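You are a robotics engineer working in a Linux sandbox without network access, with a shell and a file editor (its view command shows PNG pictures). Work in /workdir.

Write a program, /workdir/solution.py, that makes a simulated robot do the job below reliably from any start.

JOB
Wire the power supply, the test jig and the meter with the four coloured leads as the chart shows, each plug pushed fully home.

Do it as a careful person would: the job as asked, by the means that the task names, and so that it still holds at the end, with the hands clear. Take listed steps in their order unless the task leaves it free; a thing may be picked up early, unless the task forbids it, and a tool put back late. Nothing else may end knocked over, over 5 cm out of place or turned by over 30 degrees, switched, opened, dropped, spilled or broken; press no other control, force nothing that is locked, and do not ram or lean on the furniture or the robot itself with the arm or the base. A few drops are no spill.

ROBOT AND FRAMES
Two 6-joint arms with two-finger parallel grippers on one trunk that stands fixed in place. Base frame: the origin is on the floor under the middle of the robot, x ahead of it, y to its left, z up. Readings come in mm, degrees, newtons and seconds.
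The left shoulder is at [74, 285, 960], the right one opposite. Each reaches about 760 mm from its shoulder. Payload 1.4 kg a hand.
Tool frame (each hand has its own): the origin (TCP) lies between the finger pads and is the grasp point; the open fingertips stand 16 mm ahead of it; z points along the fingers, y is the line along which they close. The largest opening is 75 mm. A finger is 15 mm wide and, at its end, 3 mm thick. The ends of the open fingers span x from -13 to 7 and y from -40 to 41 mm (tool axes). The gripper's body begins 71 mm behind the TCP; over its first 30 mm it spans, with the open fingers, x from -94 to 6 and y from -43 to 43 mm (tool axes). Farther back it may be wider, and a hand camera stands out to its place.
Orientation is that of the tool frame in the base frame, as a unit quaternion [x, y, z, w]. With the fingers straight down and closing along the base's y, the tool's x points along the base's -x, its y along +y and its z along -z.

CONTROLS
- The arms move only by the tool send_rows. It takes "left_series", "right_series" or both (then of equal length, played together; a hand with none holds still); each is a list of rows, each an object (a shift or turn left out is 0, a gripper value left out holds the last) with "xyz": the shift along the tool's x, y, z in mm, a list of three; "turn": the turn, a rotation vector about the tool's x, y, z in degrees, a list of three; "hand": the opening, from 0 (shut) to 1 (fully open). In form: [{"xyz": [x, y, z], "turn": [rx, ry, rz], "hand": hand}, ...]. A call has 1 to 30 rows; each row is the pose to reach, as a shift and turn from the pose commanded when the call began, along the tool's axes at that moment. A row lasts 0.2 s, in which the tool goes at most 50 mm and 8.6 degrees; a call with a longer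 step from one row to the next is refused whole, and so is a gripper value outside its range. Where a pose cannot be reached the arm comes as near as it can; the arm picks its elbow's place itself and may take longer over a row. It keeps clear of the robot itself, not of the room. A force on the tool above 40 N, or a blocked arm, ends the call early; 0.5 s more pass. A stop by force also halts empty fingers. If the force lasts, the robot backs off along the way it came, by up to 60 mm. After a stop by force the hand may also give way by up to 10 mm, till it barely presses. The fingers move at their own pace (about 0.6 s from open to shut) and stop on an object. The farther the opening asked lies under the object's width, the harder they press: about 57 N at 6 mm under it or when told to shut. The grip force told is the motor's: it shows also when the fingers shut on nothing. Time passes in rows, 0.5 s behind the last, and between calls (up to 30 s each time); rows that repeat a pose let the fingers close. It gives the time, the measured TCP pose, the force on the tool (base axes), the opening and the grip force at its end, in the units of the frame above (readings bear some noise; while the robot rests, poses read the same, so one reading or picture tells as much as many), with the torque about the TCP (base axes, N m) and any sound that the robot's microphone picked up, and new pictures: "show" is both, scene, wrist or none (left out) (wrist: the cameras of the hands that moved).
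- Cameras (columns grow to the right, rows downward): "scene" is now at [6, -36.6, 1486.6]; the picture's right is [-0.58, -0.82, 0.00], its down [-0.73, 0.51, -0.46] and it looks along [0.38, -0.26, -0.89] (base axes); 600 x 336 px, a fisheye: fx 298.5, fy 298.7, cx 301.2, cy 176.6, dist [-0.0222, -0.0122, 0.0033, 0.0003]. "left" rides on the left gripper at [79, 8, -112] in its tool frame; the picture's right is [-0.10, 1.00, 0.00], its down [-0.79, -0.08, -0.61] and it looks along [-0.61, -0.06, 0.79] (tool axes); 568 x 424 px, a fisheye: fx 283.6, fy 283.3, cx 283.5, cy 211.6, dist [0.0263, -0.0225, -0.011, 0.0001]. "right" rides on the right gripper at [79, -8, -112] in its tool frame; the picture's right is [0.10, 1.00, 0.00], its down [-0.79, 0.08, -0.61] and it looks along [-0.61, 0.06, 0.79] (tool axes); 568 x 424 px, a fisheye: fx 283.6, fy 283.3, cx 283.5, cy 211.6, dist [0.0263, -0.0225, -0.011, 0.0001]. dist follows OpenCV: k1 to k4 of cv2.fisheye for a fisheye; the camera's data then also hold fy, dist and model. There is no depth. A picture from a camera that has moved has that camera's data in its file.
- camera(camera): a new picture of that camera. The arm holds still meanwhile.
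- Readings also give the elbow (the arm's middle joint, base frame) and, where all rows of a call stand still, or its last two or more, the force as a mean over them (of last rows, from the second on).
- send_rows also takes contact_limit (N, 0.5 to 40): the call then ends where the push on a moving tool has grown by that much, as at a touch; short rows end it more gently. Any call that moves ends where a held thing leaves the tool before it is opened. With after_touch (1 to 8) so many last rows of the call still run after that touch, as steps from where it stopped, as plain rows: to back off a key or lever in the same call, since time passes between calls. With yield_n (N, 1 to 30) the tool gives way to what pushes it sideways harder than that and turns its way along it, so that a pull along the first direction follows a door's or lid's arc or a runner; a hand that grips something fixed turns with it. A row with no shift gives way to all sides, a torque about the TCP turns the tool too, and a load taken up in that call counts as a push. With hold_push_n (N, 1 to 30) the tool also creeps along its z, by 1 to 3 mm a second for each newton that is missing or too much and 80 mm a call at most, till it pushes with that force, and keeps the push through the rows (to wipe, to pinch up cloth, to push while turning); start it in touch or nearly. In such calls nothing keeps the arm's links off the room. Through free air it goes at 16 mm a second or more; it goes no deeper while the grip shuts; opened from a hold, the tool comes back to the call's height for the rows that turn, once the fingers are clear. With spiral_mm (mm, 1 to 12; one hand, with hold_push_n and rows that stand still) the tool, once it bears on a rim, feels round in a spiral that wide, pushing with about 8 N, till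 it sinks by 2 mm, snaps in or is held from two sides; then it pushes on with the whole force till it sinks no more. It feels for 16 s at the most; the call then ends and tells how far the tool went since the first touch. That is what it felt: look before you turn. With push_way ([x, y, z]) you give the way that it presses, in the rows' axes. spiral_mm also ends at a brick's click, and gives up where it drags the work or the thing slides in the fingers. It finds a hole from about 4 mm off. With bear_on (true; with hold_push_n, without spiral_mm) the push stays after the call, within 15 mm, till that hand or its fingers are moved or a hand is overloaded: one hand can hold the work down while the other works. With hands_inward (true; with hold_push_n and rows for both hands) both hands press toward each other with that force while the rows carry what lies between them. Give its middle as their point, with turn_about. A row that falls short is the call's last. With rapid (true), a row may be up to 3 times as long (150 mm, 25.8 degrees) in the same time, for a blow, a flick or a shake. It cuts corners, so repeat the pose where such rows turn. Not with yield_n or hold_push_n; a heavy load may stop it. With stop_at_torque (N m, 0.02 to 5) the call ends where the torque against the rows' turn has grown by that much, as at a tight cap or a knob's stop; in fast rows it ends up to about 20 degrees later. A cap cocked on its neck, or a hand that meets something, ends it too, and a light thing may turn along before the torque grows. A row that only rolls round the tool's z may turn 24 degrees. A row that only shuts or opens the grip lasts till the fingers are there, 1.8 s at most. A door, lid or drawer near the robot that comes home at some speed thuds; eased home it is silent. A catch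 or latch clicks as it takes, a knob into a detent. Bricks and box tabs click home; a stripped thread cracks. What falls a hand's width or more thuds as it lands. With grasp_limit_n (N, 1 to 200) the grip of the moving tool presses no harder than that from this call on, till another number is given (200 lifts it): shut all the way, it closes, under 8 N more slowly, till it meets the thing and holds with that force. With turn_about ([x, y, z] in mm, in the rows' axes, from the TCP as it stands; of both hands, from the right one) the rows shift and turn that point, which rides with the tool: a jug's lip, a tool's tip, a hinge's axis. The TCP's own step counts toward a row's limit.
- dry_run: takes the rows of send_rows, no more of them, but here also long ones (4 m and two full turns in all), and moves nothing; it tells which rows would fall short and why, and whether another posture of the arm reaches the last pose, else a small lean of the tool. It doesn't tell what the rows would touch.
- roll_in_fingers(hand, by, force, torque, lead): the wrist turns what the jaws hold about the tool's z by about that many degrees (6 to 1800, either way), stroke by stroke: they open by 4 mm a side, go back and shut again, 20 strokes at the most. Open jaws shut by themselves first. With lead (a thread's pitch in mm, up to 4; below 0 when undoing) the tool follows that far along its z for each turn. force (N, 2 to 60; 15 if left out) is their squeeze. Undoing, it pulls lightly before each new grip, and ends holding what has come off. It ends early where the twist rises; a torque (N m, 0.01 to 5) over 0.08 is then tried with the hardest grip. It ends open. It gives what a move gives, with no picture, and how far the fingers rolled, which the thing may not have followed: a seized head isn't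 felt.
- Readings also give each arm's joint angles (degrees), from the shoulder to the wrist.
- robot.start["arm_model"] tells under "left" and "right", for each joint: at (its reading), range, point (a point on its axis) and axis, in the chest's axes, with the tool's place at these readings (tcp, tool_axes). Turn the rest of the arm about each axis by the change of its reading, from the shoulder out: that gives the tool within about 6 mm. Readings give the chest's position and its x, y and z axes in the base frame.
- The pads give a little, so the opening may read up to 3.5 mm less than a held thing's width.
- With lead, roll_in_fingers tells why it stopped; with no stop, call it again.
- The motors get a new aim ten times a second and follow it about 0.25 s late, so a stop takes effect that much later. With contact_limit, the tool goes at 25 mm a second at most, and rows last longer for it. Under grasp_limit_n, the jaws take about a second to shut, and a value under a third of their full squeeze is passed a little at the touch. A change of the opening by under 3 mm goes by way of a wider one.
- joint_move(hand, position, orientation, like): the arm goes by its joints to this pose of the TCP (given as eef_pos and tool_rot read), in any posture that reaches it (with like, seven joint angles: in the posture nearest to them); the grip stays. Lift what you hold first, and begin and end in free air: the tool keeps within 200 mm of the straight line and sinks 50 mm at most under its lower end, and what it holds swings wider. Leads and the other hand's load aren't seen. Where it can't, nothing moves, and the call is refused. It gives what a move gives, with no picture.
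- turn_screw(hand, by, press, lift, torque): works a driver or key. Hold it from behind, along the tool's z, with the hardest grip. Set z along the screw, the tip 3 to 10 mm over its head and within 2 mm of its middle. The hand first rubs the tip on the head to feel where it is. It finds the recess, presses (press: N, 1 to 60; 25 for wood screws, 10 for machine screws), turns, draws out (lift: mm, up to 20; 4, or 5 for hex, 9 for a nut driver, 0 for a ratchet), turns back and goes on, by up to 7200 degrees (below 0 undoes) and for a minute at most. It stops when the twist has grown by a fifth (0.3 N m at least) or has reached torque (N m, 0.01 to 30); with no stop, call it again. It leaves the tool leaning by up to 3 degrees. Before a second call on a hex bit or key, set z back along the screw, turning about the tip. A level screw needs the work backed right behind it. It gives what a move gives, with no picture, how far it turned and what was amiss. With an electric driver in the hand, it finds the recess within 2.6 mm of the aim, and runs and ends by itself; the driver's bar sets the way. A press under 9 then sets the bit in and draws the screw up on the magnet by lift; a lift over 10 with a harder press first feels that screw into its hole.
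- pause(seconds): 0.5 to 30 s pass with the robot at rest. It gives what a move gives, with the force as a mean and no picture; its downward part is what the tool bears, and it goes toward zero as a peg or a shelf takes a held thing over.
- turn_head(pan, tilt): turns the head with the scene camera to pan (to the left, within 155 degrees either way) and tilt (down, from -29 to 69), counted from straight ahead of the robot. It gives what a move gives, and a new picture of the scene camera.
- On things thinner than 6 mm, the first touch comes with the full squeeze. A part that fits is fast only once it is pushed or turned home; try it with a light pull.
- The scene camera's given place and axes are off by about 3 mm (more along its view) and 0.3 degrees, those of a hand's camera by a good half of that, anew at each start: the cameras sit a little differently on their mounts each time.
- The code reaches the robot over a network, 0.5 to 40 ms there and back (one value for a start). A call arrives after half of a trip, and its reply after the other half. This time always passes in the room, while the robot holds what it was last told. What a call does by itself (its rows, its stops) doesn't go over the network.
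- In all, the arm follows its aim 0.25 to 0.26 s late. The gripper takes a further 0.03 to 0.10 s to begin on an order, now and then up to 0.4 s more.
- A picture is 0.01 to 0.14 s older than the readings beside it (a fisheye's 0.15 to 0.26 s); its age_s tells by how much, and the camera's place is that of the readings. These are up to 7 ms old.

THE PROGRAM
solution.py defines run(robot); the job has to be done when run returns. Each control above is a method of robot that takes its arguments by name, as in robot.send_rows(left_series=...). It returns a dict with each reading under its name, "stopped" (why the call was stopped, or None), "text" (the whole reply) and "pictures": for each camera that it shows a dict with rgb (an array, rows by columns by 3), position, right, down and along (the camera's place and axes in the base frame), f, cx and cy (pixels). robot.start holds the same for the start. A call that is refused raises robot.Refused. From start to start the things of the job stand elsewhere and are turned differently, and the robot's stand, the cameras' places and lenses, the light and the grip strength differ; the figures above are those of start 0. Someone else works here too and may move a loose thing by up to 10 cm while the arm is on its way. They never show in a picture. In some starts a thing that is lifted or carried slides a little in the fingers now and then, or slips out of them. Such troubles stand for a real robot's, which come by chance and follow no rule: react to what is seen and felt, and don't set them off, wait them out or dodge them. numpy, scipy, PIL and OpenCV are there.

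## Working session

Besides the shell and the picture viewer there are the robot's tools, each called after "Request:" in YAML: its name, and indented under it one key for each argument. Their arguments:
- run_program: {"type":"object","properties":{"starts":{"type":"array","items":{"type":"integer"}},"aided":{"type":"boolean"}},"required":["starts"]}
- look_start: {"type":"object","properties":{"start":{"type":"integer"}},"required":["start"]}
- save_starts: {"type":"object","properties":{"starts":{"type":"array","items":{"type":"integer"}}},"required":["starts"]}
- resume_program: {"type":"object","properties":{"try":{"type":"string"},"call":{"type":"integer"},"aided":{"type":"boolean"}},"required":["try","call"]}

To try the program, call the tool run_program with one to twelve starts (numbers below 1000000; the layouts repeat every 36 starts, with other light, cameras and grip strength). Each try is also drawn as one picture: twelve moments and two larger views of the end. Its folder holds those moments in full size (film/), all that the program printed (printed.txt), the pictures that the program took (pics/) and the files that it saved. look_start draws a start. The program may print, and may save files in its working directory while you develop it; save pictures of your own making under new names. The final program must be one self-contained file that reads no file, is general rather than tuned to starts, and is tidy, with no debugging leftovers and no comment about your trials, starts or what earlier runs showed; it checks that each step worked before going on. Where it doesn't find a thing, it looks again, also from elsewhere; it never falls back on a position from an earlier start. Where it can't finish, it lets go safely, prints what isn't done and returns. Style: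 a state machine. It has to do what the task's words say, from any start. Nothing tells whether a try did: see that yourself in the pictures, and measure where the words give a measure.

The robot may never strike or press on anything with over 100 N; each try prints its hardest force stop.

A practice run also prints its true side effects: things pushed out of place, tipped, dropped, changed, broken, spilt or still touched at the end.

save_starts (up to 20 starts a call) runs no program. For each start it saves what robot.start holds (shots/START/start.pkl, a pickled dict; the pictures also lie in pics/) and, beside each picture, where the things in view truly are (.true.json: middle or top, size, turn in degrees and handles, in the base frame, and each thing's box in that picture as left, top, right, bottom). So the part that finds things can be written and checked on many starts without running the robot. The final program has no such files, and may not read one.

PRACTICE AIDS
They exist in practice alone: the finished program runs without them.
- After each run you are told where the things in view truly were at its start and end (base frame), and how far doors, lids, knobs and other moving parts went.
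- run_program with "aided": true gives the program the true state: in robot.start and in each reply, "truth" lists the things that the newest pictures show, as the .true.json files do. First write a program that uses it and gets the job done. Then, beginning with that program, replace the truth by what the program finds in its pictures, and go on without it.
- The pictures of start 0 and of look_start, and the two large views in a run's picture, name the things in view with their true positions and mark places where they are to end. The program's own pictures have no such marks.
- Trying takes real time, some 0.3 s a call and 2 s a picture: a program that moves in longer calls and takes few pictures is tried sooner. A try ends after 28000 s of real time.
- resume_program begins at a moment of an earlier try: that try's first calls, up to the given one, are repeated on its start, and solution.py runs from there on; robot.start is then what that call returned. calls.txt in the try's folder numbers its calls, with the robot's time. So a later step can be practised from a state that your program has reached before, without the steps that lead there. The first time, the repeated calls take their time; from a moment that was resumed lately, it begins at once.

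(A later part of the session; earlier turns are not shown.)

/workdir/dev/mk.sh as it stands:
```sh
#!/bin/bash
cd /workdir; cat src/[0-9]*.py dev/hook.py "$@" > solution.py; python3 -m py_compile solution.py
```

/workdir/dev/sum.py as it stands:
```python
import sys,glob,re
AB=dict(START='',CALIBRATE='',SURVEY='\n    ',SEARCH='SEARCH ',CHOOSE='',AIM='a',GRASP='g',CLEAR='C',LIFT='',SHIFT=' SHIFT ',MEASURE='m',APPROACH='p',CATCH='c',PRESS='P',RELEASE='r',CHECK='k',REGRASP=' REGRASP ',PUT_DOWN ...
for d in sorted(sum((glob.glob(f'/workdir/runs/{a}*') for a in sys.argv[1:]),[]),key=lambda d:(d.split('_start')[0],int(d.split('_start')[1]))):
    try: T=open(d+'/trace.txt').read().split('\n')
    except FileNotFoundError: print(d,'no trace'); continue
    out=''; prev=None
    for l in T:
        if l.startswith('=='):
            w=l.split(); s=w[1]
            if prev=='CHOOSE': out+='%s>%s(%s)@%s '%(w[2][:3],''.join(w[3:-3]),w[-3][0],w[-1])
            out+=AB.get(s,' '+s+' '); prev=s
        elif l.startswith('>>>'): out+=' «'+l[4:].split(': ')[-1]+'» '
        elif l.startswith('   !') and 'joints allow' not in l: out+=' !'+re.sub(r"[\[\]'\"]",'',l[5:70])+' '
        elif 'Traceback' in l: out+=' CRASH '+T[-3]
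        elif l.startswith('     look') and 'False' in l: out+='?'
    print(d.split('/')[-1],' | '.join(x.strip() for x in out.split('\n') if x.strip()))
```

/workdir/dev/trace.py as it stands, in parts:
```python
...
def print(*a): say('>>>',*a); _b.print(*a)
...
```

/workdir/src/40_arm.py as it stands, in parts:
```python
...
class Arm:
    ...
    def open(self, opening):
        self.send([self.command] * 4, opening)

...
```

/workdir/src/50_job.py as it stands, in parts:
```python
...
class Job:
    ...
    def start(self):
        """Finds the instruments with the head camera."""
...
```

View /workdir/runs/037_start6063/film.png

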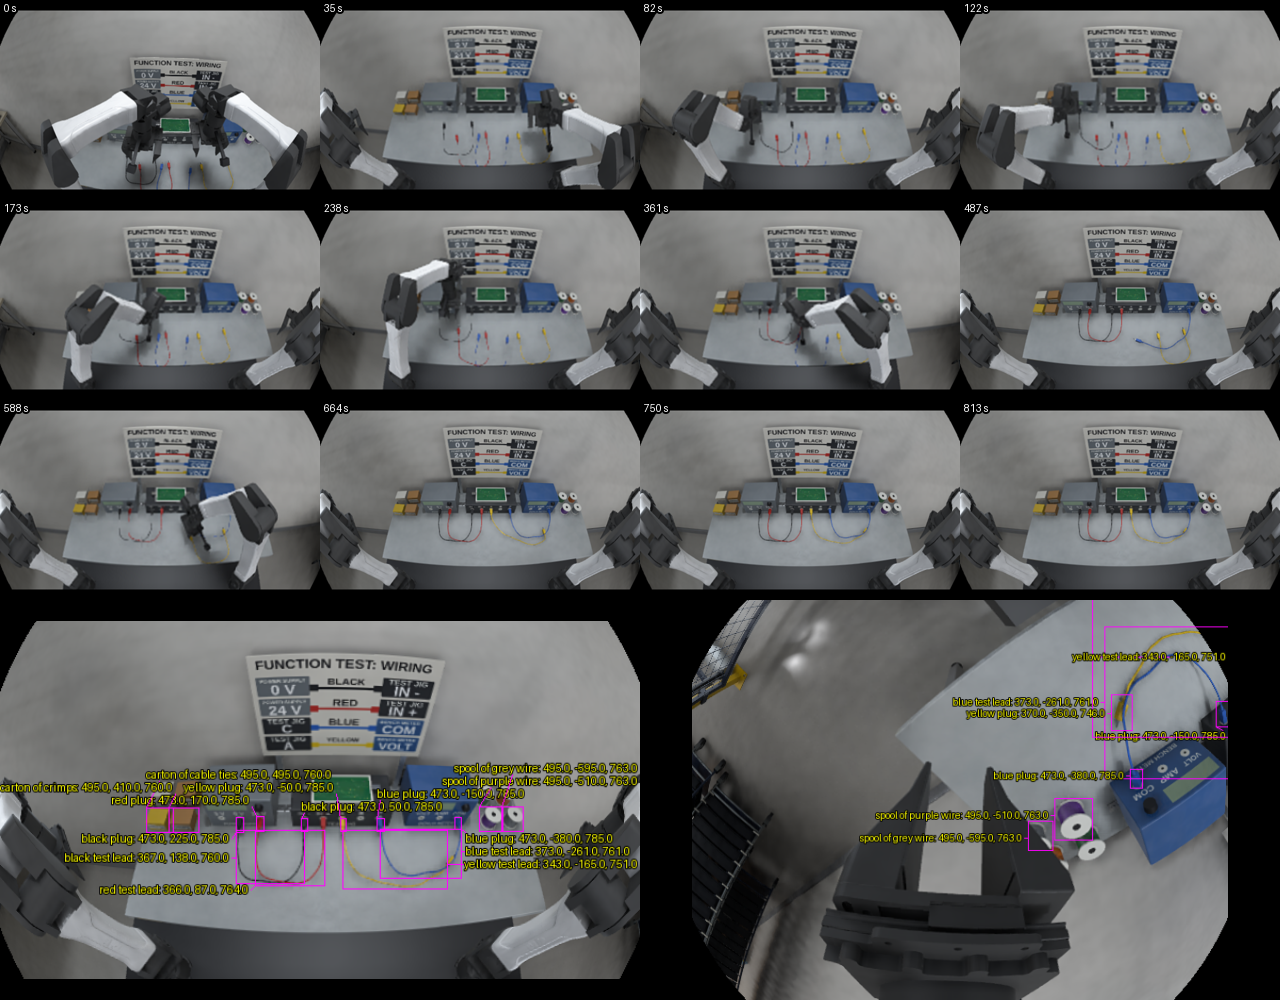

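```bash
cd /workdir/runs/037_start6063; ls; ls pics | wc -l; head -5 calls.txt | cut -c1-200; grep -n -i "stop\|force" calls.txt | cut -c1-220 | head; ls pics | tail -130 | grep png | tr '\n' ' '
```

```text
calls.txt
film
film.png
pics
printed.txt
solution.py
206
1 4.4 s send_rows
2 8.1 s send_rows
3 9.2 s turn_head
4 14.9 s send_rows
5 14.9 s camera
201_left.png 205_scene.png 209_right.png 292_right.png 300_right.png 305_right.png 310_right.png 312_right.png 316_right.png 319_right.png 334_right.png 337_scene.png 340_right.png 485_right.png 494_right.png 498_right.png 506_right.png 508_right.png 511_right.png 526_right.png 529_scene.png 532_right.png 536_right.png 545_right.png 547_right.png 550_right.png 566_right.png 569_scene.png 572_right.png 576_right.png 584_right.png 653_right.png 663_right.png 667_right.png 673_right.png 675_right.png 678_right.png 694_right.png 697_scene.png 700_right.png 704_right.png 716_right.png 719_right.png 725_right.png 733_right.png 735_scene.png 738_right.png 741_right.png 743_scene.png 746_right.png 749_right.png 751_scene.png 754_right.png 757_right.png 759_scene.png 762_right.png 765_right.png 767_scene.png 771_left.png 774_left.png 777_left.png 782_right.png 785_right.png 788_right.png 791_right.png 
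```

```bash
cd /workdir; python3 - <<'E'
import cv2,numpy as np
d='runs/037_start6063/pics/'
ims=[]
for n in ('700','704','716','719','725','733'):
    im=cv2.imread(d+n+'_right.png')[::-1,::-1].copy(); cv2.putText(im,n,(5,18),0,0.6,(0,255,255),2); ims.append(im)
cv2.imwrite('v/a.png',np.vstack([np.hstack(ims[:3]),np.hstack(ims[3:])]))
E
grep -v dry_run runs/037_start6063/calls.txt | awk '$1>595 && $1<700' | tr '\n' ';' | cut -c1-1800; dev/mk.sh dev/trace.py
```

```text
610 588.0 s send_rows;611 588.0 s camera;612 590.1 s send_rows;613 592.2 s send_rows;614 594.3 s send_rows;615 597.2 s send_rows;616 600.5 s send_rows;617 602.0 s send_rows;618 604.3 s send_rows;620 607.2 s send_rows;621 607.3 s camera;624 612.2 s send_rows;625 612.2 s camera;626 614.3 s send_rows;627 616.2 s send_rows;628 618.7 s send_rows;629 623.0 s send_rows;630 623.0 s camera;631 627.0 s send_rows;632 627.0 s camera;633 629.2 s send_rows;634 631.3 s send_rows;635 631.3 s camera;636 633.6 s send_rows;637 635.3 s send_rows;638 636.8 s send_rows;639 638.3 s send_rows;640 639.8 s send_rows;641 641.3 s send_rows;642 642.8 s send_rows;643 644.3 s send_rows;644 646.2 s send_rows;645 648.1 s send_rows;646 649.6 s send_rows;647 652.6 s send_rows;649 655.9 s send_rows;650 655.9 s camera;651 657.8 s send_rows;652 662.5 s send_rows;653 663.5 s turn_head;655 667.2 s send_rows;656 667.2 s camera;659 671.6 s send_rows;660 671.6 s camera;661 673.3 s send_rows;662 675.2 s send_rows;663 677.3 s send_rows;664 678.8 s send_rows;665 680.9 s send_rows;666 683.2 s send_rows;667 684.7 s send_rows;668 687.0 s send_rows;669 687.7 s joint_move;671 691.0 s send_rows;672 691.0 s camera;674 693.8 s send_rows;675 693.8 s camera;679 699.3 s send_rows;680 699.3 s camera;681 701.5 s send_rows;682 708.4 s send_rows;683 710.9 s send_rows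;684 712.4 s send_rows;685 714.7 s send_rows;687 718.6 s send_rows;688 718.6 s camera;689 722.7 s send_rows;690 723.7 s turn_head;692 728.2 s send_rows;693 728.2 s camera;695 731.5 s send_rows;696 731.5 s camera;697 735.6 s send_rows;698 736.6 s turn_head;
```

View /workdir/v/a.png

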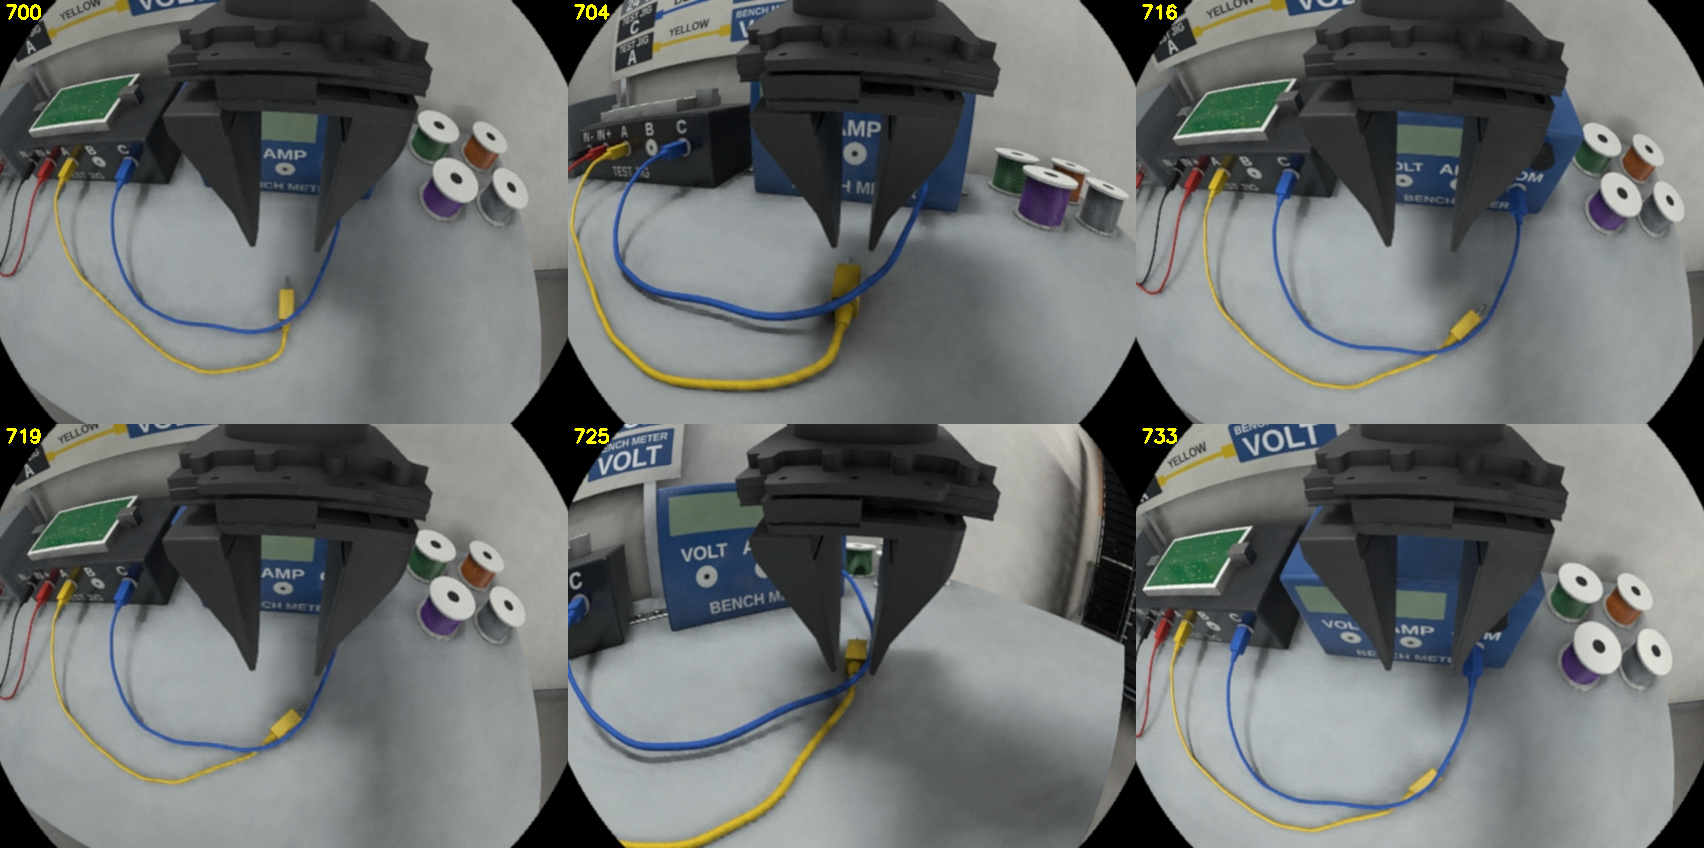

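Request:
run_program:
  starts: [6063]
  aided: true

```text
start 6063: the program ran to its end; ended at 889 s after 839 calls; force stops 0; side effects: none; picture: runs/038_start6063/film.png
truly, at the start (base frame, mm): black test lead middle [299.0, 117.0, 743.0]; black plug middle [404.0, 200.0, 746.0], turned -85.0 degrees; black plug middle [416.0, 51.0, 746.0], turned -85.0 degrees; red test lead middle [235.0, 36.0, 745.0]; red plug middle [338.0, 126.0, 746.0], turned -78.0 degrees; red plug middle [354.0, -21.0, 746.0], turned -83.0 degrees; blue test lead middle [225.0, -42.0, 742.0]; blue plug middle [346.0, 14.0, 746.0], turned -98.0 degrees; blue plug middle [325.0, -131.0, 746.0], turned -99.0 degrees; yellow test lead middle [244.0, -279.0, 743.0]; yellow plug middle [344.0, -190.0, 746.0], turned -83.0 degrees; yellow plug middle [364.0, -339.0, 746.0], turned -83.0 degrees
truly, at the end (base frame, mm): black test lead middle [367.0, 138.0, 759.0]; black plug middle [473.0, 225.0, 785.0], turned -90.0 degrees; black plug middle [473.0, 50.0, 785.0], turned -90.0 degrees; red test lead middle [366.0, 87.0, 764.0]; red plug middle [473.0, 170.0, 785.0], turned -90.0 degrees; red plug middle [473.0, 0.0, 785.0], turned -90.0 degrees; blue test lead middle [373.0, -257.0, 762.0]; blue plug middle [473.0, -150.0, 785.0], turned -90.0 degrees; blue plug middle [473.0, -380.0, 785.0], turned -90.0 degrees; yellow test lead middle [374.0, -154.0, 758.0]; yellow plug middle [473.0, -50.0, 785.0], turned -90.0 degrees; yellow plug middle [473.0, -270.0, 785.0], turned -90.0 degrees; spool of purple wire middle [495.0, -510.0, 763.0], turned -90.0 degrees; carton of cable ties middle [495.0, 495.0, 760.0], turned -93.0 degrees; spool of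 grey wire middle [495.0, -595.0, 763.0], turned -90.0 degrees; carton of crimps middle [495.0, 410.0, 760.0], turned -91.0 degrees
```

```bash
cd /workdir; python3 dev/sum.py 038; python3 - <<'E'
import os
d='/workdir/runs/037_start6063/'
calls=[l.split() for l in open(d+'calls.txt')]
pc=[int(c[0]) for c in calls if c[3] in('camera','turn_head')]
pn=sorted(int(f[:3]) for f in os.listdir(d+'pics') if f.endswith('png') and not f.startswith('000'))
print(len(pc),len(pn)); last=0
for a,b in zip(pc,pn):
    if b-a!=last: print(a,b,b-a,end='; '); last=b-a
print(); print([c[:2] for c in calls if c[3]=='joint_move'], len(calls))
E
```

```text
038_start6063 bla>0V(l)@21 agmppcPrk | bla>IN-(l)@60 agmppppppppcPrk | red>24V(l)@115 a SHIFT a SHIFT agmpcPrk | red>IN+(r)@240 a SHIFT agmppcPrk | blu>COM(r)@365 a SHIFT agmpcPrk | blu>C(r)@553 agmppcPrk | yel>A(r)@591 a SHIFT a SHIFT agmpppcPrk | yel>VOLT(r)@722 a SHIFT aa SHIFT aa SHIFT agmpppcPrk | I I I I I I I I I F
100 100
3 4 1; 5 7 2; 7 10 3; 13 18 5; 15 21 6; 20 27 7; 23 31 8; 27 36 9; 34 45 11; 39 51 12; 42 55 13; 47 61 14; 50 65 15; 64 82 18; 67 86 19; 74 94 20; 79 100 21; 84 106 22; 104 129 25; 136 164 28; 149 178 29; 151 181 30; 170 201 31; 173 205 32; 259 292 33; 271 305 34; 281 316 35; 298 334 36; 457 494 37; 468 506 38; 487 526 39; 505 545 40; 525 566 41; 611 653 42; 630 673 43; 650 694 44; 680 725 45; 
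[['133', '234.7'], ['176', '309.7'], ['669', '687.7'], ['725', '780.4']] 748
```

```bash
cd /workdir; grep -v dry_run runs/037_start6063/calls.txt | awk '($1>95 && $1<137)||($1>165&&$1<180)||($1>719&&$1<730)' | tr '\n' ';' | sed 's/ s send_rows/r/g; s/ s camera/ CAM/g'; cat > solution.py <<'E'
def run(robot):
    print([l[:260] for l in robot.start["text"].split("\n") if not l.startswith(("left_","chest","head","right_joint","right_elbow"))])
E
```

```text
96 180.0r;97 181.6r;98 183.2r;99 185.2r;100 186.7r;101 189.6r;103 192.9r;104 192.9 CAM;105 194.9r;106 199.8r;107 200.8 s turn_head;109 205.8r;110 205.8 CAM;119 210.0r;120 210.0 CAM;121 212.1r;122 214.0r;123 216.2r;124 218.1r;125 220.2r;126 222.1r;127 224.2r;128 224.9r;129 227.4r;130 229.7r;131 231.7r;132 234.0r;133 234.7 s joint_move;135 237.8r;136 237.8 CAM;166 289.3r;167 292.2r;169 296.1r;170 296.1 CAM;171 298.1r;172 302.2r;173 303.2 s turn_head;175 308.9r;176 309.7 s joint_move;177 309.7 CAM;720 770.3 CAM;721 774.5r;722 775.5 s turn_head;724 779.7r;725 780.4 s joint_move;726 780.4 CAM;728 783.2r;729 783.2 CAM;
```

Request:
resume_program:
  try: "037_start6063"
  call: 668
  aided: true

```text
start 6063: the program ran to its end; ended at 687 s after 0 calls; force stops 1, the hardest at 40 N; side effects: none; picture: runs/039_start6063/film.png
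truly, at the start (base frame, mm): black test lead middle [299.0, 117.0, 743.0]; black plug middle [404.0, 200.0, 746.0], turned -85.0 degrees; black plug middle [416.0, 51.0, 746.0], turned -85.0 degrees; red test lead middle [235.0, 36.0, 745.0]; red plug middle [338.0, 126.0, 746.0], turned -78.0 degrees; red plug middle [354.0, -21.0, 746.0], turned -83.0 degrees; blue test lead middle [225.0, -42.0, 742.0]; blue plug middle [346.0, 14.0, 746.0], turned -98.0 degrees; blue plug middle [325.0, -131.0, 746.0], turned -99.0 degrees; yellow test lead middle [244.0, -279.0, 743.0]; yellow plug middle [344.0, -190.0, 746.0], turned -83.0 degrees; yellow plug middle [364.0, -339.0, 746.0], turned -83.0 degrees
truly, at the end (base frame, mm): black test lead middle [367.0, 138.0, 760.0]; black plug middle [473.0, 225.0, 785.0], turned -90.0 degrees; black plug middle [473.0, 50.0, 785.0], turned -90.0 degrees; red test lead middle [366.0, 87.0, 764.0]; red plug middle [473.0, 170.0, 785.0], turned -90.0 degrees; red plug middle [473.0, 0.0, 785.0], turned -90.0 degrees; blue test lead middle [372.0, -264.0, 763.0]; blue plug middle [473.0, -150.0, 785.0], turned -90.0 degrees; blue plug middle [473.0, -380.0, 785.0], turned -90.0 degrees; yellow test lead middle [337.0, -161.0, 752.0]; yellow plug middle [473.0, -50.0, 785.0], turned -90.0 degrees; yellow plug middle [362.0, -340.0, 746.0], turned -131.0 degrees; spool of purple wire middle [495.0, -510.0, 763.0], turned -90.0 degrees; spool of green wire middle [580.0, -510.0, 763.0], turned -90.0 degrees; spool of grey wire middle [495.0, -595.0, 763.0], turned -90.0 degrees; spool of orange wire middle [580.0, -595.0, 763.0], turned -90.0 degrees
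['t: 687.0', 'right_eef_pos: [397.4, -294.8, 822.1]', 'right_tool_rot: [-0.009, 0.972, 0.019, 0.236]', 'right_ft_force: [-0.7, -1.4, -5.9]', 'right_mean force: [-0.3, -0.88, -4.97]', 'right_ft_torque: [-0.02, -0.1, 0.04]', 'right_opening: 15.9', 'right_gripper_force: 0.0', "right joints allow a turn about the tool's z of: [120.0, -120.0]", 'stops so far: 1, the hardest at 40 N']
```

Request:
resume_program:
  try: "037_start6063"
  call: 128
  aided: true

```text
start 6063: the program ran to its end; ended at 225 s after 0 calls; force stops 1, the hardest at 40 N; side effects: none; picture: runs/040_start6063/film.png
truly, at the start (base frame, mm): black test lead middle [299.0, 117.0, 743.0]; black plug middle [404.0, 200.0, 746.0], turned -85.0 degrees; black plug middle [416.0, 51.0, 746.0], turned -85.0 degrees; red test lead middle [235.0, 36.0, 745.0]; red plug middle [338.0, 126.0, 746.0], turned -78.0 degrees; red plug middle [354.0, -21.0, 746.0], turned -83.0 degrees; blue test lead middle [225.0, -42.0, 742.0]; blue plug middle [346.0, 14.0, 746.0], turned -98.0 degrees; blue plug middle [325.0, -131.0, 746.0], turned -99.0 degrees; yellow test lead middle [244.0, -279.0, 743.0]; yellow plug middle [344.0, -190.0, 746.0], turned -83.0 degrees; yellow plug middle [364.0, -339.0, 746.0], turned -83.0 degrees
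truly, at the end (base frame, mm): black test lead middle [366.0, 140.0, 760.0]; black plug middle [473.0, 225.0, 785.0], turned -90.0 degrees; black plug middle [473.0, 50.0, 785.0], turned -90.0 degrees; red test lead middle [235.0, 38.0, 743.0]; red plug middle [337.0, 126.0, 746.0], turned -81.0 degrees; red plug middle [354.0, -21.0, 746.0], turned -83.0 degrees; blue test lead middle [225.0, -42.0, 742.0]; blue plug middle [346.0, 14.0, 746.0], turned -98.0 degrees; blue plug middle [325.0, -131.0, 746.0], turned -99.0 degrees; yellow test lead middle [244.0, -279.0, 743.0]; yellow plug middle [344.0, -190.0, 746.0], turned -83.0 degrees; yellow plug middle [364.0, -339.0, 746.0], turned -83.0 degrees; carton of crimps middle [495.0, 410.0, 760.0], turned -91.0 degrees; carton of ferrules middle [580.0, 410.0, 770.0], turned -87.0 degrees; spool of purple wire middle [495.0, -510.0, 763.0], turned -90.0 degrees; spool of grey wire middle [495.0, -595.0, 763.0], turned -90.0 degrees
['t: 224.9', 'right_eef_pos: [201.6, -520.2, 998.3]', 'right_tool_rot: [0.414, 0.91, 0.011, -0.014]', 'right_ft_force: [-0.3, -0.7, -0.7]', 'right_mean force: [-0.18, 0.52, -0.05]', 'right_ft_torque: [-0.03, 0.0, 0.01]', 'right_opening: 75.0', 'right_gripper_force: 0.0', "left joints allow a turn about the tool's z of: [160.0, -80.0]", 'stops so far: 1, the hardest at 40 N', 'stopped in row 1 (left hand): the force on the tool passed its limit at 40 N (the readings are from after the stop); the commanded pose is now the measured one']
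```

```bash
cd /workdir; cp bak/v037.py solution.py; python3 - <<'E'
import cv2,numpy as np
d='runs/037_start6063/pics/'
import os
fs=[f for f in sorted(os.listdir(d)) if f.endswith('png') and 134<int(f[:3])<166]
ims=[]
for n in fs[:3]:
    im=cv2.imread(d+n)[::-1,::-1].copy(); cv2.putText(im,n,(5,18),0,0.6,(0,255,255),2); ims.append(im)
cv2.imwrite('v/a.png',np.hstack(ims))
E
```

```text
(no output)
```

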